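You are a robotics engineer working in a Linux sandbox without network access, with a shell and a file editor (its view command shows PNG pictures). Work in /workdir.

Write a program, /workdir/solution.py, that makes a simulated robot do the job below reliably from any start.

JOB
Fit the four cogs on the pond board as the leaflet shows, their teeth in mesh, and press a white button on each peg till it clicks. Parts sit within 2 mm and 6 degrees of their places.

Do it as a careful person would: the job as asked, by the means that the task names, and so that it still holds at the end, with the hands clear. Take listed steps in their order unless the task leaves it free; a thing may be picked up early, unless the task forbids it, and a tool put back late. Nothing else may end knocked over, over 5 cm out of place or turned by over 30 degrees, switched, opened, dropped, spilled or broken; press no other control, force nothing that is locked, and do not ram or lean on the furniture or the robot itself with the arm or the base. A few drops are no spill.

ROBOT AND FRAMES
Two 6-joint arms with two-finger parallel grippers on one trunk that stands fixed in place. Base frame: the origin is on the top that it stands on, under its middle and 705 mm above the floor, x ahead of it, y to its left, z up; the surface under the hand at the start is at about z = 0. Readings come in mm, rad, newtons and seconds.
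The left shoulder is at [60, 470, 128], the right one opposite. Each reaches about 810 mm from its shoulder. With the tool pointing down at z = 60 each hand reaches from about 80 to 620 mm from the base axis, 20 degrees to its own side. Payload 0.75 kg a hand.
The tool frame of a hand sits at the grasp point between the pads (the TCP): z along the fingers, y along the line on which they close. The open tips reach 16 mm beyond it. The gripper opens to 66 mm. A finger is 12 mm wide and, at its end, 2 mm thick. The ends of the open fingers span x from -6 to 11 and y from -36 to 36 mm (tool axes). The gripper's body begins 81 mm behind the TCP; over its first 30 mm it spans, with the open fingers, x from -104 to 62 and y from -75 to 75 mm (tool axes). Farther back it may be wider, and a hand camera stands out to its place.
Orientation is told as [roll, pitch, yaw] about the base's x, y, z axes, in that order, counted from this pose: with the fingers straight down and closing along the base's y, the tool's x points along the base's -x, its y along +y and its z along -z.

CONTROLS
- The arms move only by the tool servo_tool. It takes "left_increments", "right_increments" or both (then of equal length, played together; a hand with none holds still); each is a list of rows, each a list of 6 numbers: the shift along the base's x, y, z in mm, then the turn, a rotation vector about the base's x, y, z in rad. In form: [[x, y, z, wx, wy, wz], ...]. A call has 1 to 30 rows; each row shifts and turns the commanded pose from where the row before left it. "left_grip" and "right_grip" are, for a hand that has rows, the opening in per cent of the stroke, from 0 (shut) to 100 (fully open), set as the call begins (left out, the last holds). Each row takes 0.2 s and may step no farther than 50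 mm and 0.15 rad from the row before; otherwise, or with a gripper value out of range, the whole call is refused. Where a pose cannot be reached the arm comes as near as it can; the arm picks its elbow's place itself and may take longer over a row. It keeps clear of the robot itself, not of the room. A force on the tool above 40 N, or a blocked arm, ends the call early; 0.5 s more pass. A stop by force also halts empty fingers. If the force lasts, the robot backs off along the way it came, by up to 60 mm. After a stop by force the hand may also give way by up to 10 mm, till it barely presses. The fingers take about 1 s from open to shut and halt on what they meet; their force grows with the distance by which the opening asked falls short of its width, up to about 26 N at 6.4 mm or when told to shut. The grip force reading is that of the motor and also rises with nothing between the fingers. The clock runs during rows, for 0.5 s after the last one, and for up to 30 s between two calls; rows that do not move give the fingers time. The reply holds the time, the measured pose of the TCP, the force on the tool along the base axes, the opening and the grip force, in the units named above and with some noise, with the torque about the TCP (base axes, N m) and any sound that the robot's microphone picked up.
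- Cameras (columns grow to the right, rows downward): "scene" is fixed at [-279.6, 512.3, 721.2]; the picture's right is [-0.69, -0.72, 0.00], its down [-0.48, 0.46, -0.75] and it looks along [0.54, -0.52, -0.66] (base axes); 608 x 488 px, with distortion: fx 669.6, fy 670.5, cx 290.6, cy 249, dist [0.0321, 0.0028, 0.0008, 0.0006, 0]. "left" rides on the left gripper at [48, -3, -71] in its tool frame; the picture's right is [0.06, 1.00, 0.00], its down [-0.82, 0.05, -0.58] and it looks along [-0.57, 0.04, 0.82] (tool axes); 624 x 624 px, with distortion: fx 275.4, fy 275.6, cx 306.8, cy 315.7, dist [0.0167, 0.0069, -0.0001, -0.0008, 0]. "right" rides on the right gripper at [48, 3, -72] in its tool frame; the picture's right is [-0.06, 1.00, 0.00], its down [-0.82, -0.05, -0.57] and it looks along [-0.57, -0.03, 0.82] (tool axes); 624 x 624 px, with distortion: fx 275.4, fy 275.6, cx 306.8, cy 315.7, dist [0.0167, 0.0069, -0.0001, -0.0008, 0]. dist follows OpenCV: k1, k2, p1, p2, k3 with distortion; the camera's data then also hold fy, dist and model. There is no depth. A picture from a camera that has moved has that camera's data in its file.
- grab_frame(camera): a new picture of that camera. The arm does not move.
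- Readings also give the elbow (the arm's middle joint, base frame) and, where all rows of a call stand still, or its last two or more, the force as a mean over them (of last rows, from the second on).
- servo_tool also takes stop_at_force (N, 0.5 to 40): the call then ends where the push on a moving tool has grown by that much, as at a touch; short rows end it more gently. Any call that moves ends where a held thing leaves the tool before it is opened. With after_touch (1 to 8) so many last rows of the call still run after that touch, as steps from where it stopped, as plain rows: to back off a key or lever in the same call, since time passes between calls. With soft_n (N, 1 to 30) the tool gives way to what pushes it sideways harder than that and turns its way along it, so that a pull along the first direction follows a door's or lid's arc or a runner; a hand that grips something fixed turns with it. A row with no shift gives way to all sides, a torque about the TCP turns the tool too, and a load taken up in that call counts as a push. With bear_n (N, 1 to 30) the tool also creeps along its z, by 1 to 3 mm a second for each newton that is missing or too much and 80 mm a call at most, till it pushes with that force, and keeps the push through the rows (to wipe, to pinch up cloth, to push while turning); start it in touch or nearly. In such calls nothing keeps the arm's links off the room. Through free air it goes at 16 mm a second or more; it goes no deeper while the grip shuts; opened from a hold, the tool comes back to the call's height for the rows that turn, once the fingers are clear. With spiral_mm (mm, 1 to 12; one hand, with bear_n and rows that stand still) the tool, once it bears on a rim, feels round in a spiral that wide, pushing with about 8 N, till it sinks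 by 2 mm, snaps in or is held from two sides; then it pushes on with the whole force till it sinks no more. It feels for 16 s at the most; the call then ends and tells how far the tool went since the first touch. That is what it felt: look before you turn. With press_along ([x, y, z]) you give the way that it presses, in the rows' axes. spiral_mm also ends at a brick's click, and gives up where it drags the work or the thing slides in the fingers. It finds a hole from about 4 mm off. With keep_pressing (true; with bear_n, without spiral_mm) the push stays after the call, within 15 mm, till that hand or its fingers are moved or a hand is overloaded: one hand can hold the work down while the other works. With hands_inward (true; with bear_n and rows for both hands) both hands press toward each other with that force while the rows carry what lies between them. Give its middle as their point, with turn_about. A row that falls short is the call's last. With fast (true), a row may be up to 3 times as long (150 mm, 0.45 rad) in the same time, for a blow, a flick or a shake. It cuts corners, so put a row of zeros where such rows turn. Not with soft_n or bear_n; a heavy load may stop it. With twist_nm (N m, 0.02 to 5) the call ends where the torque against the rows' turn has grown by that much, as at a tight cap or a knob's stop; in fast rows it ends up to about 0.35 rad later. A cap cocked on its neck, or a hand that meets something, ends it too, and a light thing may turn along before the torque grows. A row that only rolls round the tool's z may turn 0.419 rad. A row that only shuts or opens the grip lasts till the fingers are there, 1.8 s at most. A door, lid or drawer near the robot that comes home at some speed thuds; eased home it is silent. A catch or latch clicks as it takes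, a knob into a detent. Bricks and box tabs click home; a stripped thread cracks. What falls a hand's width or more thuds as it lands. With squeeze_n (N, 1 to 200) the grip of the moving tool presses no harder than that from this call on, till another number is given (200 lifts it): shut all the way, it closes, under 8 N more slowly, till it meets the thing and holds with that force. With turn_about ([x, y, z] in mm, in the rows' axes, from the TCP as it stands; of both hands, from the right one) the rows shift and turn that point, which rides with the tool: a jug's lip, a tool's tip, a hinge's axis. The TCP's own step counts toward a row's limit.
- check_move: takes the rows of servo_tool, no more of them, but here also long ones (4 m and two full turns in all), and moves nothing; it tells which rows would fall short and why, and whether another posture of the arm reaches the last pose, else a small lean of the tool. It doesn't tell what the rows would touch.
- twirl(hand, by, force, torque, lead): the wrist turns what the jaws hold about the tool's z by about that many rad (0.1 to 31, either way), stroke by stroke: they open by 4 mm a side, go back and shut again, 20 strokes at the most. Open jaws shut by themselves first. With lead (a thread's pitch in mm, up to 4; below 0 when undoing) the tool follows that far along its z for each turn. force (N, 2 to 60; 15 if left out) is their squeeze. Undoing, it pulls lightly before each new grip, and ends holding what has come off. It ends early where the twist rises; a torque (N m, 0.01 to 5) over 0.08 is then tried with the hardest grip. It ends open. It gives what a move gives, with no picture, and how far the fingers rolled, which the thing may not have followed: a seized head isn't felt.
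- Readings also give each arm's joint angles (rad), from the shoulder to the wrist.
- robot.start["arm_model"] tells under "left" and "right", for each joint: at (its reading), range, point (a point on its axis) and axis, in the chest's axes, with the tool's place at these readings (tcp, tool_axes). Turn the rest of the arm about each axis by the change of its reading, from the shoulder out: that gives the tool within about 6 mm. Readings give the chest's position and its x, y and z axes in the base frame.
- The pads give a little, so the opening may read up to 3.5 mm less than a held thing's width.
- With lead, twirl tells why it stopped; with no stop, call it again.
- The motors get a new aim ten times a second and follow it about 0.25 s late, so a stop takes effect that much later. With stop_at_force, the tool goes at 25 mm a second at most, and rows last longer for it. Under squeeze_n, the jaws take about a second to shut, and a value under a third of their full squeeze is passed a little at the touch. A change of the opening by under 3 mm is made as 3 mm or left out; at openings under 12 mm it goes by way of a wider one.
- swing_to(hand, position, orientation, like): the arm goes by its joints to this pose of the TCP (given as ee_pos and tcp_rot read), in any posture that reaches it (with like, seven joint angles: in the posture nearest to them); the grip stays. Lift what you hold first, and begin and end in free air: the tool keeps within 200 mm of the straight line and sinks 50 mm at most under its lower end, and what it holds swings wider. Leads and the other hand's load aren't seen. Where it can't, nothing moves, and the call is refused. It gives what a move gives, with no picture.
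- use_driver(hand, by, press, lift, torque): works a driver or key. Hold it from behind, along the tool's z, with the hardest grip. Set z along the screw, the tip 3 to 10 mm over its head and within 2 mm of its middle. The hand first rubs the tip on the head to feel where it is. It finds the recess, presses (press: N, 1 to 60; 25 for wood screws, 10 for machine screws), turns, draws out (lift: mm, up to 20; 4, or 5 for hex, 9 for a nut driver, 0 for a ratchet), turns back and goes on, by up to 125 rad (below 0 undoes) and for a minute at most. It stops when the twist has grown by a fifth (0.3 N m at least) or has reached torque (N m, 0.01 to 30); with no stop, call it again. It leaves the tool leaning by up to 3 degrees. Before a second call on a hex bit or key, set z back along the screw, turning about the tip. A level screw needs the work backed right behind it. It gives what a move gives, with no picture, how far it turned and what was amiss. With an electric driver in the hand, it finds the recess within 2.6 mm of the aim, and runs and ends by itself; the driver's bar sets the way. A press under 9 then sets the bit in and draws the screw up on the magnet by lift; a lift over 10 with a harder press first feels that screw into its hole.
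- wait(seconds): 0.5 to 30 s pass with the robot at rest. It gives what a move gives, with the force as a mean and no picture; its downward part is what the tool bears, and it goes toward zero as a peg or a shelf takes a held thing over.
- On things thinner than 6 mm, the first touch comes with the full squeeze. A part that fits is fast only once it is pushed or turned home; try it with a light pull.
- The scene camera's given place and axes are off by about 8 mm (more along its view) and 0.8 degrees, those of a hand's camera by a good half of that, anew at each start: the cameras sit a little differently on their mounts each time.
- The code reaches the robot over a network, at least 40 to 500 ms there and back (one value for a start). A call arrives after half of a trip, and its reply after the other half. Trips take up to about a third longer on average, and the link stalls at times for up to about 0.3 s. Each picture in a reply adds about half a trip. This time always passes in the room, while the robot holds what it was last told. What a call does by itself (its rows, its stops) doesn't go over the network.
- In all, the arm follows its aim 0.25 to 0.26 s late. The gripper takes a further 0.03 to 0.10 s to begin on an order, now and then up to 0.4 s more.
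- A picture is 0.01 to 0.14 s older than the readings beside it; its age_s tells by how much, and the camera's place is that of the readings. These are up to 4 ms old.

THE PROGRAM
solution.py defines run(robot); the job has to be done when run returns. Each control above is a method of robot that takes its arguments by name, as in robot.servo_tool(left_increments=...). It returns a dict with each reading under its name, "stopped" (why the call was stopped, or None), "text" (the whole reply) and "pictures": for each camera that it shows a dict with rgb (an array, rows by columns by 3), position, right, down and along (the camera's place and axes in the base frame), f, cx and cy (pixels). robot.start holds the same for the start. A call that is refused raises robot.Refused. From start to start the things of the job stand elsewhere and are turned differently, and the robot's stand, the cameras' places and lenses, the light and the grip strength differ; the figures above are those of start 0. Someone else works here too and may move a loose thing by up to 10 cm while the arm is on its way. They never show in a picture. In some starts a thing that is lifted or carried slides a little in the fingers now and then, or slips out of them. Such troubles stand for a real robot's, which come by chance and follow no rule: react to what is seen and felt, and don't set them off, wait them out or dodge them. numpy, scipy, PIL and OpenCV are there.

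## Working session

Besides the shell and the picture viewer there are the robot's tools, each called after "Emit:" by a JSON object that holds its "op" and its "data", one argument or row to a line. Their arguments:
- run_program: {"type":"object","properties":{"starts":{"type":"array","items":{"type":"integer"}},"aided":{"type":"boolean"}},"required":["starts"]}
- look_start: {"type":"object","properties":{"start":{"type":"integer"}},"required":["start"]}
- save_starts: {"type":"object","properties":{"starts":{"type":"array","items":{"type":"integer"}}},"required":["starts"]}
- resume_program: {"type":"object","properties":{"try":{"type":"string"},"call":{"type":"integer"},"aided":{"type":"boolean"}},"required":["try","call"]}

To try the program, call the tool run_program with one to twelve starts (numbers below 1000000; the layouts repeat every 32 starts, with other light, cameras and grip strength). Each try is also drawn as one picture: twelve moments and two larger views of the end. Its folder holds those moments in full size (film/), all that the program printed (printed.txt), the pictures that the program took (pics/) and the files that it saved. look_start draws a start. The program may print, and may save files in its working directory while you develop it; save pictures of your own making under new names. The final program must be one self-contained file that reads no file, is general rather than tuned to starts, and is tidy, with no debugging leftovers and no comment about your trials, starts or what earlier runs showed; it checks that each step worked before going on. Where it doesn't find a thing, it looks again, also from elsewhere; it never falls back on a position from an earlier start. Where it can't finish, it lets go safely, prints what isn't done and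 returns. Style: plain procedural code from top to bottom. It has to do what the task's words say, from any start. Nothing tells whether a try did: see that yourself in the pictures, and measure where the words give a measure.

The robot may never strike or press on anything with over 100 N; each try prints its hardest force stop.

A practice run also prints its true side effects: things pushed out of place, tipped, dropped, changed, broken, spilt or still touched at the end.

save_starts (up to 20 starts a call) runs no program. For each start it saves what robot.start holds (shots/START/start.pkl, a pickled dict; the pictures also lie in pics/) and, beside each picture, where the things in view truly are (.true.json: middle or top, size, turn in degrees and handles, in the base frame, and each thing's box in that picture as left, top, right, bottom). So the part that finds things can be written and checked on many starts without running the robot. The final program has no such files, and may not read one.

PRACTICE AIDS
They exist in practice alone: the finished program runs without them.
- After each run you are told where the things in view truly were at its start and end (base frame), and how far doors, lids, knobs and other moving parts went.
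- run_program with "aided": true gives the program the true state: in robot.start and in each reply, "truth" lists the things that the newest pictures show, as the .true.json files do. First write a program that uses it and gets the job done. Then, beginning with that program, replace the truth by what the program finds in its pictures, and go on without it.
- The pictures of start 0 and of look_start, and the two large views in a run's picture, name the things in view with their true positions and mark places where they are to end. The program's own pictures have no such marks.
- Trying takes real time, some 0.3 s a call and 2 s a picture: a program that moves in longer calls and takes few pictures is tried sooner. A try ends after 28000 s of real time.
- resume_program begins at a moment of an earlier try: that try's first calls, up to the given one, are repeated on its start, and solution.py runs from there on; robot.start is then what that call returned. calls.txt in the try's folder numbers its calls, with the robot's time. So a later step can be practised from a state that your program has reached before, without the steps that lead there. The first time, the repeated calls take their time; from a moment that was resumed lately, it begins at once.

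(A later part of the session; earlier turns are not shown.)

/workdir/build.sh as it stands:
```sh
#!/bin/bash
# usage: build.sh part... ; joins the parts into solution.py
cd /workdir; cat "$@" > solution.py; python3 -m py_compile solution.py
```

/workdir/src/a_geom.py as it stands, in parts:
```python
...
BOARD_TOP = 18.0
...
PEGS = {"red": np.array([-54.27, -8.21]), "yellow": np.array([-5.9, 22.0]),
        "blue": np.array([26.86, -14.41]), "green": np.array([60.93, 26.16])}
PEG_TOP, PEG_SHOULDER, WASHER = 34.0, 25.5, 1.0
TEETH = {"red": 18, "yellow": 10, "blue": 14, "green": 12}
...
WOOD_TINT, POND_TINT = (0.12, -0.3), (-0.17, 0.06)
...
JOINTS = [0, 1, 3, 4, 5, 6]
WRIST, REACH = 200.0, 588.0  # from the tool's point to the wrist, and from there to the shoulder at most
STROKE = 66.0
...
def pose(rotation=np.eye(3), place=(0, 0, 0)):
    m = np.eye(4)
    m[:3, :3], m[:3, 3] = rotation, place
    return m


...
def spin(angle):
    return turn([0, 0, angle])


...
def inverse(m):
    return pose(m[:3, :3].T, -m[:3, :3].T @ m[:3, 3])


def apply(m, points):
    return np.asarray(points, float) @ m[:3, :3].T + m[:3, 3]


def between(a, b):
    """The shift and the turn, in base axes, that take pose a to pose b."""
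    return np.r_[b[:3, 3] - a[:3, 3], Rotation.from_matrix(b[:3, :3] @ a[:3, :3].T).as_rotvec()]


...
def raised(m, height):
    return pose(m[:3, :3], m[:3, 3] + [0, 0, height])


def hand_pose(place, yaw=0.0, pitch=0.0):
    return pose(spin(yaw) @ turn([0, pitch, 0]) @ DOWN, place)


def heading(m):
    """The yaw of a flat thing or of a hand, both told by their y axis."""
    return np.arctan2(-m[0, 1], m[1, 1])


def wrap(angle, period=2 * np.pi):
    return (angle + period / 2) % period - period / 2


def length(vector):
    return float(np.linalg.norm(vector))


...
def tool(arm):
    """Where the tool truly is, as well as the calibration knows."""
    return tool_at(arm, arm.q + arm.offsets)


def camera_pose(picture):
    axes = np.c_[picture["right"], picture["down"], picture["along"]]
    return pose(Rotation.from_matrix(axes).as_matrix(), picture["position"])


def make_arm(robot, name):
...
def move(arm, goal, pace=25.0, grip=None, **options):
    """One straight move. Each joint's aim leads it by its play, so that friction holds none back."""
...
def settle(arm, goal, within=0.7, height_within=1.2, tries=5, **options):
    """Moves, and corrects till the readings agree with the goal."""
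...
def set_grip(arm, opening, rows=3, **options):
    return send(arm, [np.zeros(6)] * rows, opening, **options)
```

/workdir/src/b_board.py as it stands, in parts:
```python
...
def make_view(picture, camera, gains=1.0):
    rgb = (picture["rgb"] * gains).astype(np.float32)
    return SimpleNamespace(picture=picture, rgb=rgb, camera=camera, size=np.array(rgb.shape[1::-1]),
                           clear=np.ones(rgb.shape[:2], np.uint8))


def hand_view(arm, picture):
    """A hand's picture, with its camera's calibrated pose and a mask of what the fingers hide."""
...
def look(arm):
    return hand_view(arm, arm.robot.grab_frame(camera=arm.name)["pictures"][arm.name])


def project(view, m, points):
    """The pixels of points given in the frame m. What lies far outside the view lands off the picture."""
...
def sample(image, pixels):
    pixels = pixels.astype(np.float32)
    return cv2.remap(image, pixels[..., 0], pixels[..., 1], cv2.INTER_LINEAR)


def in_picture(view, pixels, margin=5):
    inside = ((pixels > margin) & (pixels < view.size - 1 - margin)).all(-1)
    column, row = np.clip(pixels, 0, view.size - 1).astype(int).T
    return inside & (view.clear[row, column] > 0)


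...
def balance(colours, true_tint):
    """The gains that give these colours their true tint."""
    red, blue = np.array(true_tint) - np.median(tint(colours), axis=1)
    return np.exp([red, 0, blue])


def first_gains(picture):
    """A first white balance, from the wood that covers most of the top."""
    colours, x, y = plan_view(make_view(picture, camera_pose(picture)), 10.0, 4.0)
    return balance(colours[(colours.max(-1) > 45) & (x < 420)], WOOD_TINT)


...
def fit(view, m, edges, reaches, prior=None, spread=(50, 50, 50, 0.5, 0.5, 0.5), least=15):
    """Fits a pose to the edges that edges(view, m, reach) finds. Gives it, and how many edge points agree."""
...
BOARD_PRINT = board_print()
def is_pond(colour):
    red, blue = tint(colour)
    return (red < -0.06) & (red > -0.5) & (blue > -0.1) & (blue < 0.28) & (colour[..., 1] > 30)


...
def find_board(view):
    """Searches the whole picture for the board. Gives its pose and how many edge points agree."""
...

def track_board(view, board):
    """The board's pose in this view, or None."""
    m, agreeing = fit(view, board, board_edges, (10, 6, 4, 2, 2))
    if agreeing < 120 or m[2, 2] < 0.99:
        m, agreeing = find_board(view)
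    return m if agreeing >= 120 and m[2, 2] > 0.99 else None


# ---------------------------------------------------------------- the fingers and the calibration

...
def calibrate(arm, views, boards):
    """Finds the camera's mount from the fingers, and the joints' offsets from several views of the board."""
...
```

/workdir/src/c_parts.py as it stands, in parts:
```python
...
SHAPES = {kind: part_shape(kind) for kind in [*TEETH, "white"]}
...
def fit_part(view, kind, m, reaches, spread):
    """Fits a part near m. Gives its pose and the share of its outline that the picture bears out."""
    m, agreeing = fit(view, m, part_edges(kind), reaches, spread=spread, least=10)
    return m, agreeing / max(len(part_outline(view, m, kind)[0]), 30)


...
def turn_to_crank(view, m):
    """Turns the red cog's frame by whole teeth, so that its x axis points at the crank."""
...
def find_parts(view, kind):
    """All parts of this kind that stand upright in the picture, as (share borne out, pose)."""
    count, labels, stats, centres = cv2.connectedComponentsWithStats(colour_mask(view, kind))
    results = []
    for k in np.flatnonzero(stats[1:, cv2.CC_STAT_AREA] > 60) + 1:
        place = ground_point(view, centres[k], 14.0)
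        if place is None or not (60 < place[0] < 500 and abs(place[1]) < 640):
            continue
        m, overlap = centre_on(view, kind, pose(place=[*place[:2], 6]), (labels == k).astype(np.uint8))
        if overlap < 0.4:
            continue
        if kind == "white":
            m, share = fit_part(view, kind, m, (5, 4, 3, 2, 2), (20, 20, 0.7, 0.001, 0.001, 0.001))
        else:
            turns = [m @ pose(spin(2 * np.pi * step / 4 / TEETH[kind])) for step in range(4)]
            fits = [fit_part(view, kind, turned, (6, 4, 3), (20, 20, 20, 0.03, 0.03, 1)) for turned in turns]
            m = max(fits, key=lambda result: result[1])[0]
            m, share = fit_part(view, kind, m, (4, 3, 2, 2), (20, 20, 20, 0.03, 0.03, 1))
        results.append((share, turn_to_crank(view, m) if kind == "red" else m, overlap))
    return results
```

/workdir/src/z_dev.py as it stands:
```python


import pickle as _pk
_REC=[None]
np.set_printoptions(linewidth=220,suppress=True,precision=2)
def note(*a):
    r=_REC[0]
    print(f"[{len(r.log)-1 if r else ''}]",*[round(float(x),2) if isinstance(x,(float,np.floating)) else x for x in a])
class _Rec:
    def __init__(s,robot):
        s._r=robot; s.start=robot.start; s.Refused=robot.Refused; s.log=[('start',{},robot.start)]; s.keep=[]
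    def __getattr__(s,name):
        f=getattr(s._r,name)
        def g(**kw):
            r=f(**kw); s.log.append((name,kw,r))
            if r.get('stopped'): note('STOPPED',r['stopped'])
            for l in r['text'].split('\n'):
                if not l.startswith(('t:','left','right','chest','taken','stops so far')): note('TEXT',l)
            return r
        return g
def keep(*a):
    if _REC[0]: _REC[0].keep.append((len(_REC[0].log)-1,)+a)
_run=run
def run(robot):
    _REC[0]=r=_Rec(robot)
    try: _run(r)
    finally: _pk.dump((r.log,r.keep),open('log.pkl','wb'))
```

View /workdir/view/a.png

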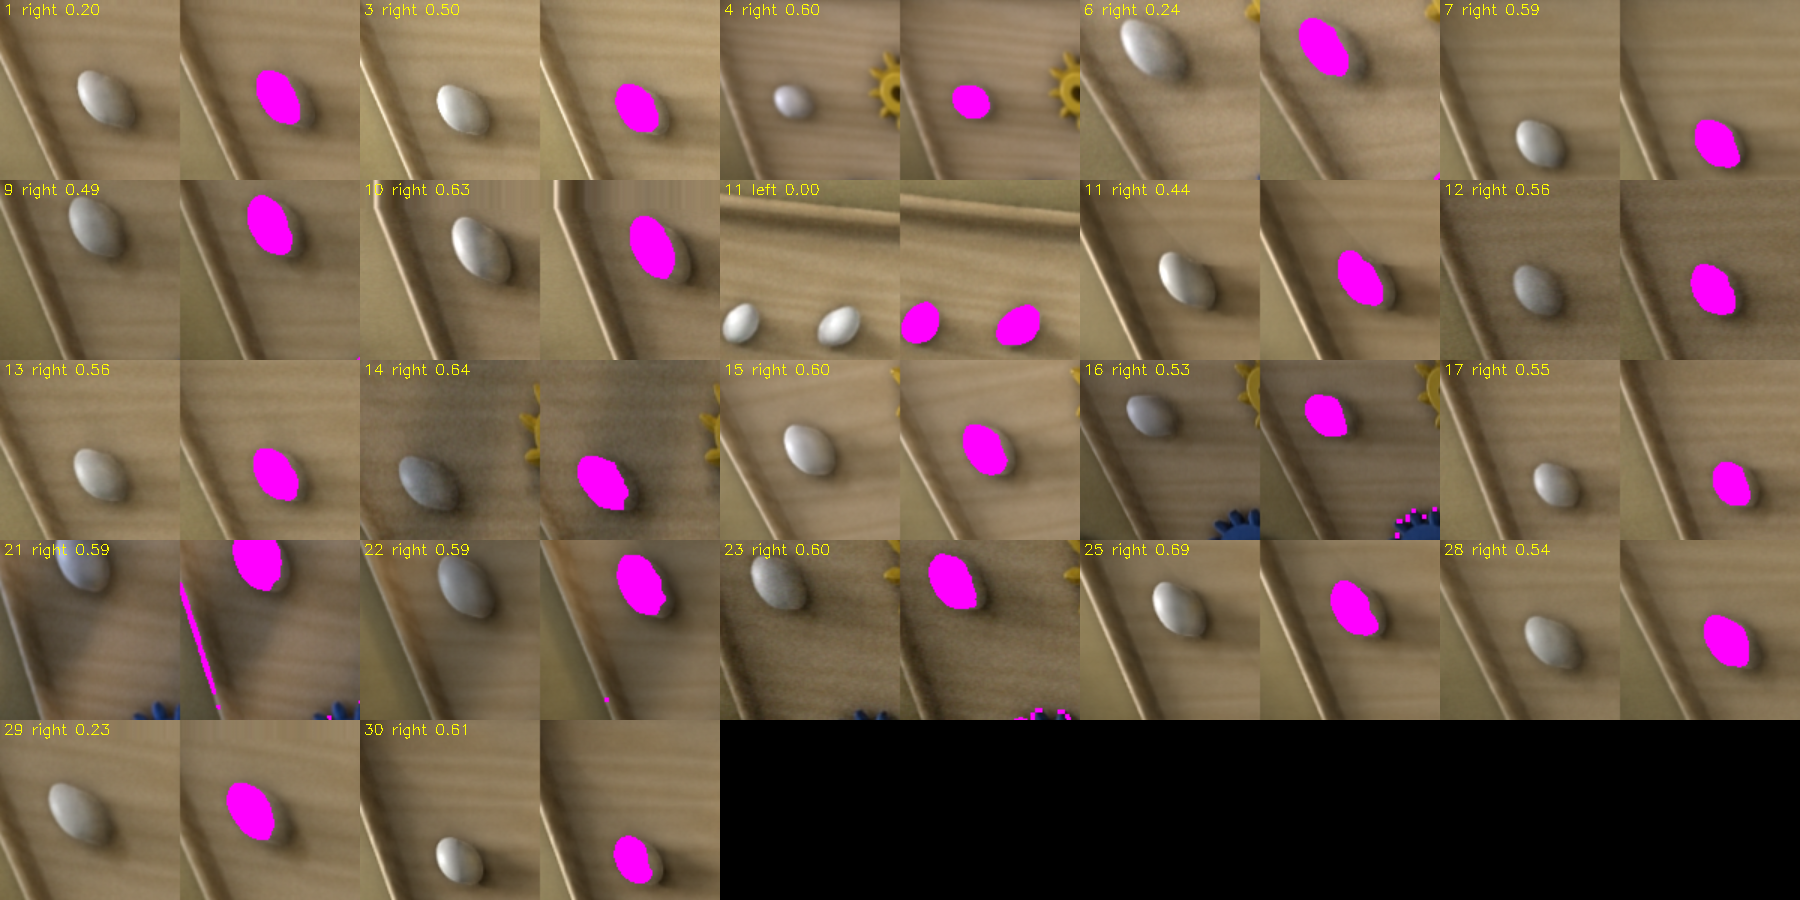

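```bash
cd /workdir && python3 - <<'E'
s=open('src/b_board.py').read()
a=s.index('def track_board'); b=s.index('# ---------------------------------------------------------------- the fingers')
s=s[:a]+'''def track_board(arm, view):
    """Brings the arm's idea of the board up to date, and tells whether the picture showed it."""
    spread = (10, 10, 0.3, 0.001, 0.001, 0.1)
    m, agreeing = fit(view, arm.board, board_edges, (10, 6, 4, 2, 2), spread=spread)
    if agreeing < 350 or length(between(arm.board, m)[:2]) > 4:
        other, count = find_board(view)
        if count > 1.15 * agreeing + 30 and other[2, 2] > 0.998 and abs(wrap(heading(other) - heading(m))) < 1.5:
            level = pose(spin(heading(other)), [*other[:2, 3], BOARD_TOP])
            m, agreeing = fit(view, level, board_edges, (6, 4, 2, 2), spread=spread)
    note('board', agreeing, between(arm.board, m) * [1, 1, 1, 57, 57, 57])  #DEV
    if agreeing >= 90:
        arm.board = m
    return agreeing >= 90


'''+s[b:]
s=s.replace('''    return hand_view(arm, arm.robot.grab_frame(camera=arm.name)["pictures"][arm.name])
''','''    view = hand_view(arm, arm.robot.grab_frame(camera=arm.name)["pictures"][arm.name])
    seen(arm, view)  #DEV
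    return view
''')
open('src/b_board.py','w').write(s)
s=open('src/c_parts.py').read()
s=s.replace('''        results.append((share, turn_to_crank(view, m) if kind == "red" else m, overlap))
    return results''','''        score = share * overlap if kind == "white" else share
        results.append((score, turn_to_crank(view, m) if kind == "red" else m))
    return sorted(results, key=lambda result: -result[0])''')
open('src/c_parts.py','w').write(s)
s=open('src/z_dev.py').read()
s=s.replace("_run=run","def seen(arm,view): keep('view',arm.name,{k:v for k,v in vars(arm).items() if k not in('robot','reply')})\n_run=run")
open('src/z_dev.py','w').write(s)
E
cat > src/d_main.py <<'E'


# ---------------------------------------------------------------- getting about

TRAVEL = 108.0


class Trouble(Exception):
    """A step did not work; the part is then sought anew."""


def bearing(arm, place):
    x, y = place[:2] - arm.points[1, :2]
    return np.arctan2(y, x)


def distance(arm, place):
    return length(place[:2] - arm.points[1, :2])


def at_height(m, height):
    return raised(m, height - m[2, 3])


def reachable(arm, m):
    return (length(m[:3, 3] - WRIST * m[:3, 2] - arm.points[1]) < REACH and distance(arm, m[:3, 3]) > 140
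            and abs(wrap(heading(m) - bearing(arm, m[:3, 3]))) < 2.6)


def within_reach(arm, m):
    """The pose, drawn toward the shoulder as far as needed."""
    inward = spin(bearing(arm, m[:3, 3])) @ [-5, 0, 0]
    while length(m[:3, 3] - WRIST * m[:3, 2] - arm.points[1]) > REACH:
        m = pose(m[:3, :3], m[:3, 3] + inward)
    return m


def travel(arm, goal, pace=30.0, grip=None):
    """Goes up, across at a safe height and down again. The wrist turns the way that keeps off its stops."""
    start, path = tool(arm), []
    if length(between(start, goal)[:2]) > 12 or length(between(start, goal)[3:]) > 0.3:
        path = [within_reach(arm, at_height(m, max(m[2, 3], TRAVEL))) for m in (start, goal)]
        turns = [wrap(heading(m) - bearing(arm, m[:3, 3])) for m in path]
        if abs(turns[1] - turns[0]) > 1.8:
            middle = (path[0][:3, 3] + path[1][:3, 3]) / 2
            path.insert(1, within_reach(arm, hand_pose(middle, bearing(arm, middle) + np.mean(turns))))
    for m in path + [goal]:
        way = between(tool(arm), m)
        if (m is goal or length(way[:3]) > 8 or length(way[3:]) > 0.1) and move(arm, m, pace, grip)["stopped"]:
            raise Trouble("the move was stopped")


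def park(arm):
    travel(arm, hand_pose([260, 0.8 * arm.points[1, 1], 190]))


def take_turn(arms, arm):
    """Clears the other arm out of the way."""
    for other in arms:
        if other is not arm and abs(tool(other)[1, 3]) < 330:
            park(other)


# ---------------------------------------------------------------- surveying

def survey(arm, board):
    """Looks at the board from several sides, and calibrates the arm by it."""
    views, boards = [], []
    stands = [(500, 170, 0, 0), (530, 130, -0.8, 0.1), (520, 120, 0.8, -0.1), (470, 115, 0, -0.2),
              (540, 115, 0.3, 0.15), (450, 200, -0.4, 0), (480, 150, 0.5, -0.3), (420, 230, 0, -0.1)]
    for radius, height, yaw, pitch in stands:
        toward = bearing(arm, board[:3, 3])
        place = arm.points[1] + spin(toward) @ [min(radius, distance(arm, board[:3, 3])), 0, 0]
        travel(arm, within_reach(arm, hand_pose([*place[:2], height], yaw + toward / 2, pitch)), grip=STROKE)
        view = look(arm)
        m, agreeing = find_board(view)
        note('survey', agreeing, m[:3, 3], np.degrees(heading(m)))  #DEV
        if agreeing > 350 and m[2, 2] > 0.98:
            board = m
            views.append(view)
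            boards.append(m)
            points = apply(np.eye(4), BOARD_PRINT[0] * 0.9)
            pixels = project(view, m, points + [0, 5, 0])
            colours = sample(view.rgb, pixels[in_picture(view, pixels)][None])[0]
            arm.gains = arm.gains * balance(colours[is_pond(colours)], POND_TINT)
        if len(views) >= 5:
            if calibrate(arm, views, boards):
                return [hand_view(arm, view.picture) for view in views]
            del views[0], boards[0]
    raise Trouble("the board was not seen well enough")


def on_peg(arm, peg, height, angle=0.0):
    """The pose of a part on a peg, with its foot this high above the board."""
    return arm.board @ pose(spin(angle), [*PEGS[peg], height])


def loose_parts(arm, view, kind, done, least):
    results = find_parts(view, kind)
    note('parts', kind, [(round(s, 2), m[:3, 3].round(1).tolist()) for s, m in results if s > 0.2])  #DEV
    pegs = [project(view, on_peg(arm, peg, 0), np.array([[0, 0, z] for z in range(0, 45, 4)])) for peg in PEGS]
    if kind == "white":
        results = [(score, m) for score, m in results
                   if np.linalg.norm(np.vstack(pegs) - project(view, m, [0, 0, 9]), axis=1).min()
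                   > 2500 / length(m[:3, 3] - view.camera[:3, 3])]
    return [(score, m) for score, m in results if score > least]


def note_sightings(job, arm, view):
    for kind in SHAPES:
        if kind not in job.done:
            for score, m in loose_parts(arm, view, kind, job.done, 0.35 if kind == "white" else 0.45):
                known = [s for s in job.sightings if s.kind == kind and length(s.place - m[:3, 3]) < 30]
                if all(s.score < score for s in known):
                    job.sightings = [s for s in job.sightings if not any(s is k for k in known)]
                    job.sightings.append(SimpleNamespace(kind=kind, score=score, place=m[:3, 3]))


def search(job, kind):
    """Looks over the top from one stand after another, till a part of this kind shows."""
    for x, y, yaw in ((330, 300, 0), (330, 140, -0.5), (230, 140, -1.4), (330, 440, 0), (250, 300, 1.0)):
        for arm in job.arms:
            side = np.sign(arm.points[1, 1])
            take_turn(job.arms, arm)
            travel(arm, within_reach(arm, hand_pose([x, side * y, 190], side * yaw)), grip=STROKE)
            note_sightings(job, arm, look(arm))
            if any(s.kind == kind for s in job.sightings):
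                return


# ---------------------------------------------------------------- picking up

def meshing_angle(job, arm, kind, view=None):
    """How a cog has to be turned on the board for its teeth to fall between those of the cog before it."""
    if kind in ("red", "white"):
        return 0.0
    before = list(PEGS)[list(PEGS).index(kind) - 1]
    if view is not None:
        m, share = seat_of(job, arm, view, before, before)
        if share > 0.3:
            job.angles[before] = heading(m)
    x, y = PEGS[kind] - PEGS[before]
    toward = np.arctan2(y, x)
    return toward + np.pi + (TEETH[before] * (toward - job.angles[before]) - np.pi) / TEETH[kind]


def grasp_at(part, kind, yaw, pitch):
    """The tool's pose for taking a part by its hub or side, with the fingers' ends just clear of what is below."""
    height = (8.0 if kind == "white" else 16.5) + 4 * abs(np.sin(pitch))
    return part @ hand_pose([0, 0, height], yaw - heading(part), pitch) @ pose(place=[-3, 0, -11])


def plan_grasp(arm, kind, part, target):
    """The yaw and pitch of a grasp that the arm can both take and bring to the peg, leaning no more than needed."""
    toward = bearing(arm, target[:3, 3])
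    period = 2 * np.pi if kind == "red" else 2 * np.pi / TEETH.get(kind, 360)
    options = []
    for pitch in np.radians([0, -6, -12, -18, -24, -30, -36]):
        for yaw in np.radians(np.arange(-150, 151, 10)):
            for aim in (toward / 2, toward):
                last = aim + wrap(yaw + heading(target) - heading(part) - aim, period)
                ends = grasp_at(part, kind, yaw, pitch), grasp_at(target, kind, last, pitch)
                if kind == "red" and abs(np.sin(yaw - heading(part))) > 0.8:
                    continue
                if all(reachable(arm, at_height(m, TRAVEL)) for m in ends):
                    options.append((-12 * pitch + (last - toward / 2) ** 2 + 0.5 * yaw ** 2, yaw, pitch, last))
    if not options:
        raise Trouble("the part is out of reach")
    return min(options)[1:]


def choose(job, place, pegs):
    """The arm and the peg that suit a part at this place."""
    def cost(choice):
        arm, peg = choice
        to_peg = distance(arm, on_peg(arm, peg, 0)[:3, 3])
        return max(distance(arm, place), to_peg) + 0.1 * to_peg
    return min(((arm, peg) for arm in job.arms for peg in pegs), key=cost)


def nearest_part(job, arm, kind, place):
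    view = look(arm)
    results = loose_parts(arm, view, kind, job.done, 0.45)
    if not results:
        raise Trouble("the part is not where it was seen")
    return min((m for _, m in results), key=lambda m: length(m[:2, 3] - place[:2]))


def pick(job, arm, kind, peg, place):
    """Takes the part that was seen at this place. Gives its pose in the tool's frame and the yaw for the peg."""
    opening = 34 if kind == "white" else 38
    travel(arm, within_reach(arm, hand_pose([place[0] + 10, place[1], TRAVEL], bearing(arm, place) / 2)), grip=STROKE)
    part = nearest_part(job, arm, kind, place)
    for _ in range(4):
        yaw, pitch, last = plan_grasp(arm, kind, part, on_peg(arm, peg, 0, meshing_angle(job, arm, kind)))
        note('plan', np.degrees([yaw, pitch, last]))  #DEV
        travel(arm, raised(grasp_at(part, kind, yaw, pitch), 30), grip=STROKE)
        before, part = part, nearest_part(job, arm, kind, part[:3, 3])
        if length(between(before, part)[:2]) < 8:
            break
    else:
        raise Trouble("the part does not stay put")
    part = pose(spin(heading(part)), part[:3, 3])
    grasp = grasp_at(part, kind, yaw, pitch)
    settle(arm, raised(grasp, 22), 1.5, 3, grip=opening)
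    if settle(arm, grasp, 1.3, 1.0, pace=8)["stopped"]:
        raise Trouble("the fingers met something")
    held = inverse(tool(arm)) @ part
    note('at grasp', between(grasp, tool(arm))[:3], held[:3, 3])  #DEV
    look(arm)  #DEV
    set_grip(arm, 0, 4)
    note('width', arm.width)  #DEV
    if abs(arm.width - (17 if kind == "white" else 20.6)) > 2.5:
        raise Trouble("the fingers did not close on the part")
    held[1, 3] = 0
    if move(arm, raised(tool(arm), 25), 8)["stopped"]:
        raise Trouble("the lift was stopped")
    return see_held(look(arm), kind, held), last


def see_held(view, kind, held):
    """Where the part sits in the fingers."""
    if kind == "white":
        m, share = fit_part(view, kind, view.tool @ held, (6, 4, 2, 2), (2, 2, 0.5, 0.005, 0.005, 0.005))
    else:
        m, share = fit_part(view, kind, view.tool @ held, (8, 6, 4, 2, 2), (5, 5, 5, 0.1, 0.1, 0.3))
    m = inverse(view.tool) @ m
    note('held', share, m[:3, 3], between(held, m) * [1, 1, 1, 57, 57, 57])  #DEV
    if share < 0.35:
        raise Trouble("the part is not seen in the fingers")
    return m


# ---------------------------------------------------------------- putting on

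def seat_of(job, arm, view, kind, peg):
    """The pose, in the board's frame, of a part that should sit on this peg, and the share of it borne out."""
    if kind == "white":
        guesses = [on_peg(arm, peg, PEG_SHOULDER)]
    else:
        guesses = [on_peg(arm, peg, WASHER, job.angles[kind] + k * np.pi / 2 / TEETH[kind]) for k in (0, -1, 1, 2)]
    fits = [fit_part(view, kind, m, (4, 3, 2, 2), (1, 1, 2, 0.02, 0.02, 1)) for m in guesses]
    m, share = max(fits, key=lambda result: result[1])
    m = inverse(arm.board) @ m
    note('seat', kind, share, m[:3, 3] - [*PEGS[peg], 0], np.degrees(m[:2, 2]), np.degrees(heading(m)))  #DEV
    return m, share


def line_up(job, arm, kind, peg, held, yaw):
    """Brings the held part just above its peg. Gives the tool's pose for the part's foot on the board."""
    period = 2 * np.pi if kind == "red" else 2 * np.pi / TEETH.get(kind, 3600)
    view = None
    for height in (PEG_TOP + 22, PEG_TOP + 5, None):
        angle = meshing_angle(job, arm, kind, view)
        angle += period * np.round(wrap(yaw - heading(on_peg(arm, peg, 0, angle) @ inverse(held))) / period)
        goal = on_peg(arm, peg, 0, angle) @ inverse(held)
        if height is None:
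            job.angles[kind] = angle
            return goal, held
        travel(arm, raised(goal, height), pace=20)
        view = look(arm)
        if not track_board(arm, view):
            raise Trouble("the board is not in sight")
        held = see_held(view, kind, held)


def lag(arm, goal):
    miss = between(goal, tool(arm))
    note('lag', miss[:3], np.degrees(miss[3:]), arm.reply[arm.name + '_ft_force'])  #DEV
    return miss[2]


def put_cog(job, arm, kind, goal):
    settle(arm, raised(goal, PEG_TOP + 3), 0.8, 1.5)
    lag(arm, raised(goal, PEG_TOP + 3))
    for height in (PEG_TOP - 5, PEG_SHOULDER - 6, 11, 4, WASHER - 1):
        move(arm, raised(goal, height), 4)
        lag(arm, raised(goal, height))
        look(arm)  #DEV


def put_button(job, arm, goal):
    settle(arm, raised(goal, PEG_TOP + 2), 0.5, 1.0, 8)
    lag(arm, raised(goal, PEG_TOP + 2))
    for height in (PEG_TOP - 2, PEG_TOP - 5, PEG_TOP - 8, PEG_TOP - 12, PEG_TOP - 16, PEG_TOP - 20):
        move(arm, raised(goal, height), 3)
        lag(arm, raised(goal, height))
        look(arm)  #DEV


def fit_one(job, kind, pegs):
    if not any(s.kind == kind for s in job.sightings):
        search(job, kind)
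    sightings = [s for s in job.sightings if s.kind == kind]
    if not sightings:
        raise Trouble("the part was not found")
    sighting = max(sightings, key=lambda s: s.score)
    job.sightings = [s for s in job.sightings if s is not sighting]
    arm, peg = choose(job, sighting.place, pegs)
    note('=====', kind, arm.name, peg, sighting.score, sighting.place)  #DEV
    take_turn(job.arms, arm)
    job.arm = arm
    held, yaw = pick(job, arm, kind, peg, sighting.place)
    goal, held = line_up(job, arm, kind, peg, held, yaw)
    if kind == "white":
        put_button(job, arm, goal)
    else:
        put_cog(job, arm, kind, goal)
    move(arm, tool(arm))
    set_grip(arm, 34)
    move(arm, raised(tool(arm), 35), 12)
    set_grip(arm, STROKE)
    view = look(arm)
    track_board(arm, view)
    m, share = seat_of(job, arm, view, kind, peg)
    job.angles[kind] = heading(m)
    return peg


def run(robot):
    job = SimpleNamespace(arms=[make_arm(robot, "left"), make_arm(robot, "right")], sightings=[], done=[], angles={})
    picture = robot.start["pictures"]["scene"]
    board, _ = find_board(make_view(picture, camera_pose(picture), first_gains(picture)))
    for arm in job.arms[::-1]:
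        take_turn(job.arms, arm)
        for view in survey(arm, board):
            note_sightings(job, arm, view)
        travel(arm, hand_pose([320, 0.5 * arm.points[1, 1], 170]))
        note_sightings(job, arm, look(arm))
    note([(s.kind, round(s.score, 2), s.place.round().tolist()) for s in job.sightings])  #DEV
    for kind in PEGS:
        fit_one(job, kind, [kind])
        job.done.append(kind)
    pegs = list(PEGS)
    while pegs:
        pegs.remove(fit_one(job, "white", pegs))
    park(job.arm)
E
sed -i 's/200.0, 588.0/200.0, 594.0/' src/a_geom.py
cat > mk.sh <<'E'
#!/bin/bash
cd /workdir; ./build.sh src/a_geom.py src/b_board.py src/c_parts.py src/d_main.py "$@" src/z_dev.py
E
chmod +x mk.sh; ./mk.sh
```

```text
(no output)
```

Emit:
{"op": "run_program", "data": {
  "starts": [1],
  "aided": true
}}

```text
start 1: the program ran to its end; ended at 466 s after 374 calls; force stops 1, the hardest at 46 N; side effects: none; picture: runs/009_start1/film.png
truly, at the start (base frame, mm): cog board middle [290.0, 42.0, 26.0], turned -91.0 degrees; red cog middle [317.0, 355.0, 20.0], turned 73.0 degrees; yellow cog middle [252.0, -139.0, 18.0], turned 19.0 degrees; blue cog middle [339.0, -184.0, 18.0], turned 63.0 degrees; green cog middle [312.0, 240.0, 18.0], turned 35.0 degrees; peg button middle [230.0, 355.0, 15.0], turned -97.0 degrees; peg button middle [227.0, 295.0, 15.0], turned -97.0 degrees; peg button middle [226.0, 235.0, 15.0], turned -97.0 degrees; peg button middle [257.0, -213.0, 15.0], turned -91.0 degrees; wooden play tray middle [294.0, -172.0, 7.0], turned -91.0 degrees; leaflet middle [568.0, -9.0, 133.0], turned -98.0 degrees; wooden play tray middle [277.0, 319.0, 7.0], turned -97.0 degrees; teal fish ball middle [478.0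, 384.0, 52.0], turned -90.0 degrees; green stacking ring middle [365.0, -315.0, 9.0], turned -90.0 degrees; green and orange spiky ball middle [579.0, 369.0, 59.0], turned 11.0 degrees; orange stacking ring middle [500.0, -325.0, 43.0], turned -90.0 degrees
truly, at the end (base frame, mm): cog board middle [290.0, 42.0, 26.0], turned -91.0 degrees; red cog middle [282.0, 95.0, 33.0], turned -91.0 degrees; yellow cog middle [312.0, 47.0, 31.0], turned 52.0 degrees; blue cog middle [276.0, 15.0, 31.0], turned 98.0 degrees; green cog middle [315.0, -19.0, 31.0], turned -7.0 degrees; peg button middle [275.0, 15.0, 53.0], turned -130.0 degrees; peg button middle [312.0, 47.0, 54.0], turned -127.0 degrees; peg button middle [283.0, 96.0, 54.0], turned -127.0 degrees; peg button middle [315.0, -19.0, 53.0], turned -63.0 degrees; blue stacking ring middle [285.0, -370.0, 9.0], turned -90.0 degrees; red cube block middle [330.0, -440.0, 16.0], turned -90.0 degrees; wooden play tray middle [277.0, 319.0, 7.0], turned -97.0 degrees; blue cylinder block middle [308.0, -493.0, 19.0], turned -73.0 degrees; green stacking ring middle [365.0, -315.0, 9.0], turned -90.0 degrees; yellow triangle block middle [335.0, -543.0, 19.0], turned -56.0 degrees; shape sorter lid middle [463.0, -515.0, 89.0], turned to -0.0 degrees (shut 0.0, open 115.0)
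truly, parts that move: shape sorter lid turns from 0 (shut) to 115 (open) degrees: -0 at the start, -0 to -0 on the way, -0 at the end; top grey drawer slides from 0 (shut) to 296 (open) mm: 0 at the start, 0 to 0 on the way, 0 at the end
8.51] [0.47 0.26] 5.31
[283] ===== white right green 0.95 [ 254.59 -211.76    5.98]
[289] parts white [(np.float64(0.97), [255.3, -212.9, 6.6])]
[289] plan [ 0.    0.   29.98]
[292] parts white [(np.float64(0.97), [255.0, -212.4, 7.2])]
[295] at grasp [ 0.17 -0.02 -0.73] [ 3.17 -0.04 18.27]
[297] width 16.8
[299] held 1.0 [ 2.8   0.03 18.59] [-0.37  0.03  0.32 -0.   -0.03  0.  ]
[303] board 336 [ 0.    0.36  0.43 -0.01  0.01  0.01]
[303] held 0.97 [ 2.87  0.05 18.45] [ 0.07  0.01 -0.15  0.02 -0.    0.  ]
[305] board 291 [ 0.04  0.24 -0.18 -0.01  0.01  0.01]
[305] held 0.97 [ 2.85  0.06 18.54] [-0.02  0.01  0.09  0.03 -0.02  0.  ]
[309] lag [ 0.03 -0.25 -0.5 ] [-0.16 -0.02 -0.  ] [7.4, 11.5, 0.2]
[310] lag [-0.87 -0.74  0.81] [-0.11  0.13 -0.01] [3.5, 5.8, 8.3]
[312] lag [-0.55 -0.43 -0.51] [ 0.08 -0.09  0.16] [3.0, 3.0, 4.5]
[314] lag [-0.36  0.17  1.59] [-0.06  0.03 -0.01] [-8.7, -14.6, 0.2]
[316] lag [-0.15  0.47  4.79] [ 0.05 -0.04 -0.01] [0.3, 1.6, 16.2]
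[318] TEXT heard: snap
[318] lag [0.57 0.19 4.56] [ 0.72 -0.52  0.09] [1.4, 4.8, 17.9]
[320] lag [0.48 0.19 8.55] [ 0.74 -0.57 -0.03] [-4.9, -7.7, 18.4]
[326] board 363 [-0.16 -0.14 -0.06 -0.03  0.06  0.01]
[326] seat white 0.98 [-0.06 -0.23 27.08] [-0.39  0.35] -0.23
[326] ===== white left blue 0.93 [235.27 353.79   7.06]
[332] parts white [(np.float64(0.87), [237.5, 353.3, 7.0])]
[332] plan [  0.     0.   -32.54]
[334] parts white [(np.float64(0.89), [238.2, 353.4, 8.3]), (np.float64(0.27), [271.8, 532.4, 6.0])]
[336] at grasp [-0.3   0.28  0.31] [ 2.65 -0.23 19.32]
[338] width 17.0
[340] held 1.0 [ 1.93  0.24 18.8 ] [-0.72  0.24 -0.53  0.06  0.01  0.  ]
[344] board 423 [-0.14  0.72 -0.42  0.01 -0.04 -0.01]
[344] held 0.98 [ 2.45  0.28 17.71] [ 0.52  0.04 -1.09  0.02  0.07  0.  ]
[346] board 400 [ 0.32  0.24  0.21  0.03 -0.    0.04]
[346] held 0.83 [ 2.65  0.27 17.42] [ 0.2  -0.01 -0.28  0.02  0.01  0.  ]
[354] lag [-0.19 -0.54 -0.66] [-0.05  0.24 -0.02] [-2.1, 5.1, -0.2]
[355] lag [-0.1   0.74  0.81] [ 0.25 -0.14  0.03] [2.6, -5.7, 4.3]
[357] lag [-0.39  0.32  1.33] [-0.   -0.12  0.09] [2.0, -4.1, 4.5]
[359] TEXT heard: snap
[359] lag [-0.05  0.51  1.96] [-0.29  0.06  0.22] [0.5, -1.9, 9.9]
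[361] lag [0.05 0.41 5.76] [-0.29  0.05  0.05] [1.7, -2.1, 17.5]
[363] lag [ 1.44 -0.22  5.91] [-0.48 -0.71 -0.29] [-1.7, 6.3, 16.7]
[365] lag [ 1.67 -0.21  9.91] [-0.61 -0.36  0.11] [-1.7, 7.6, 29.6]
[371] board 409 [-0.04 -0.04 -0.17  0.02  0.02 -0.04]
[371] seat white 1.0 [ 0.21 -0.41 27.35] [0.38 0.45] -1.84
```

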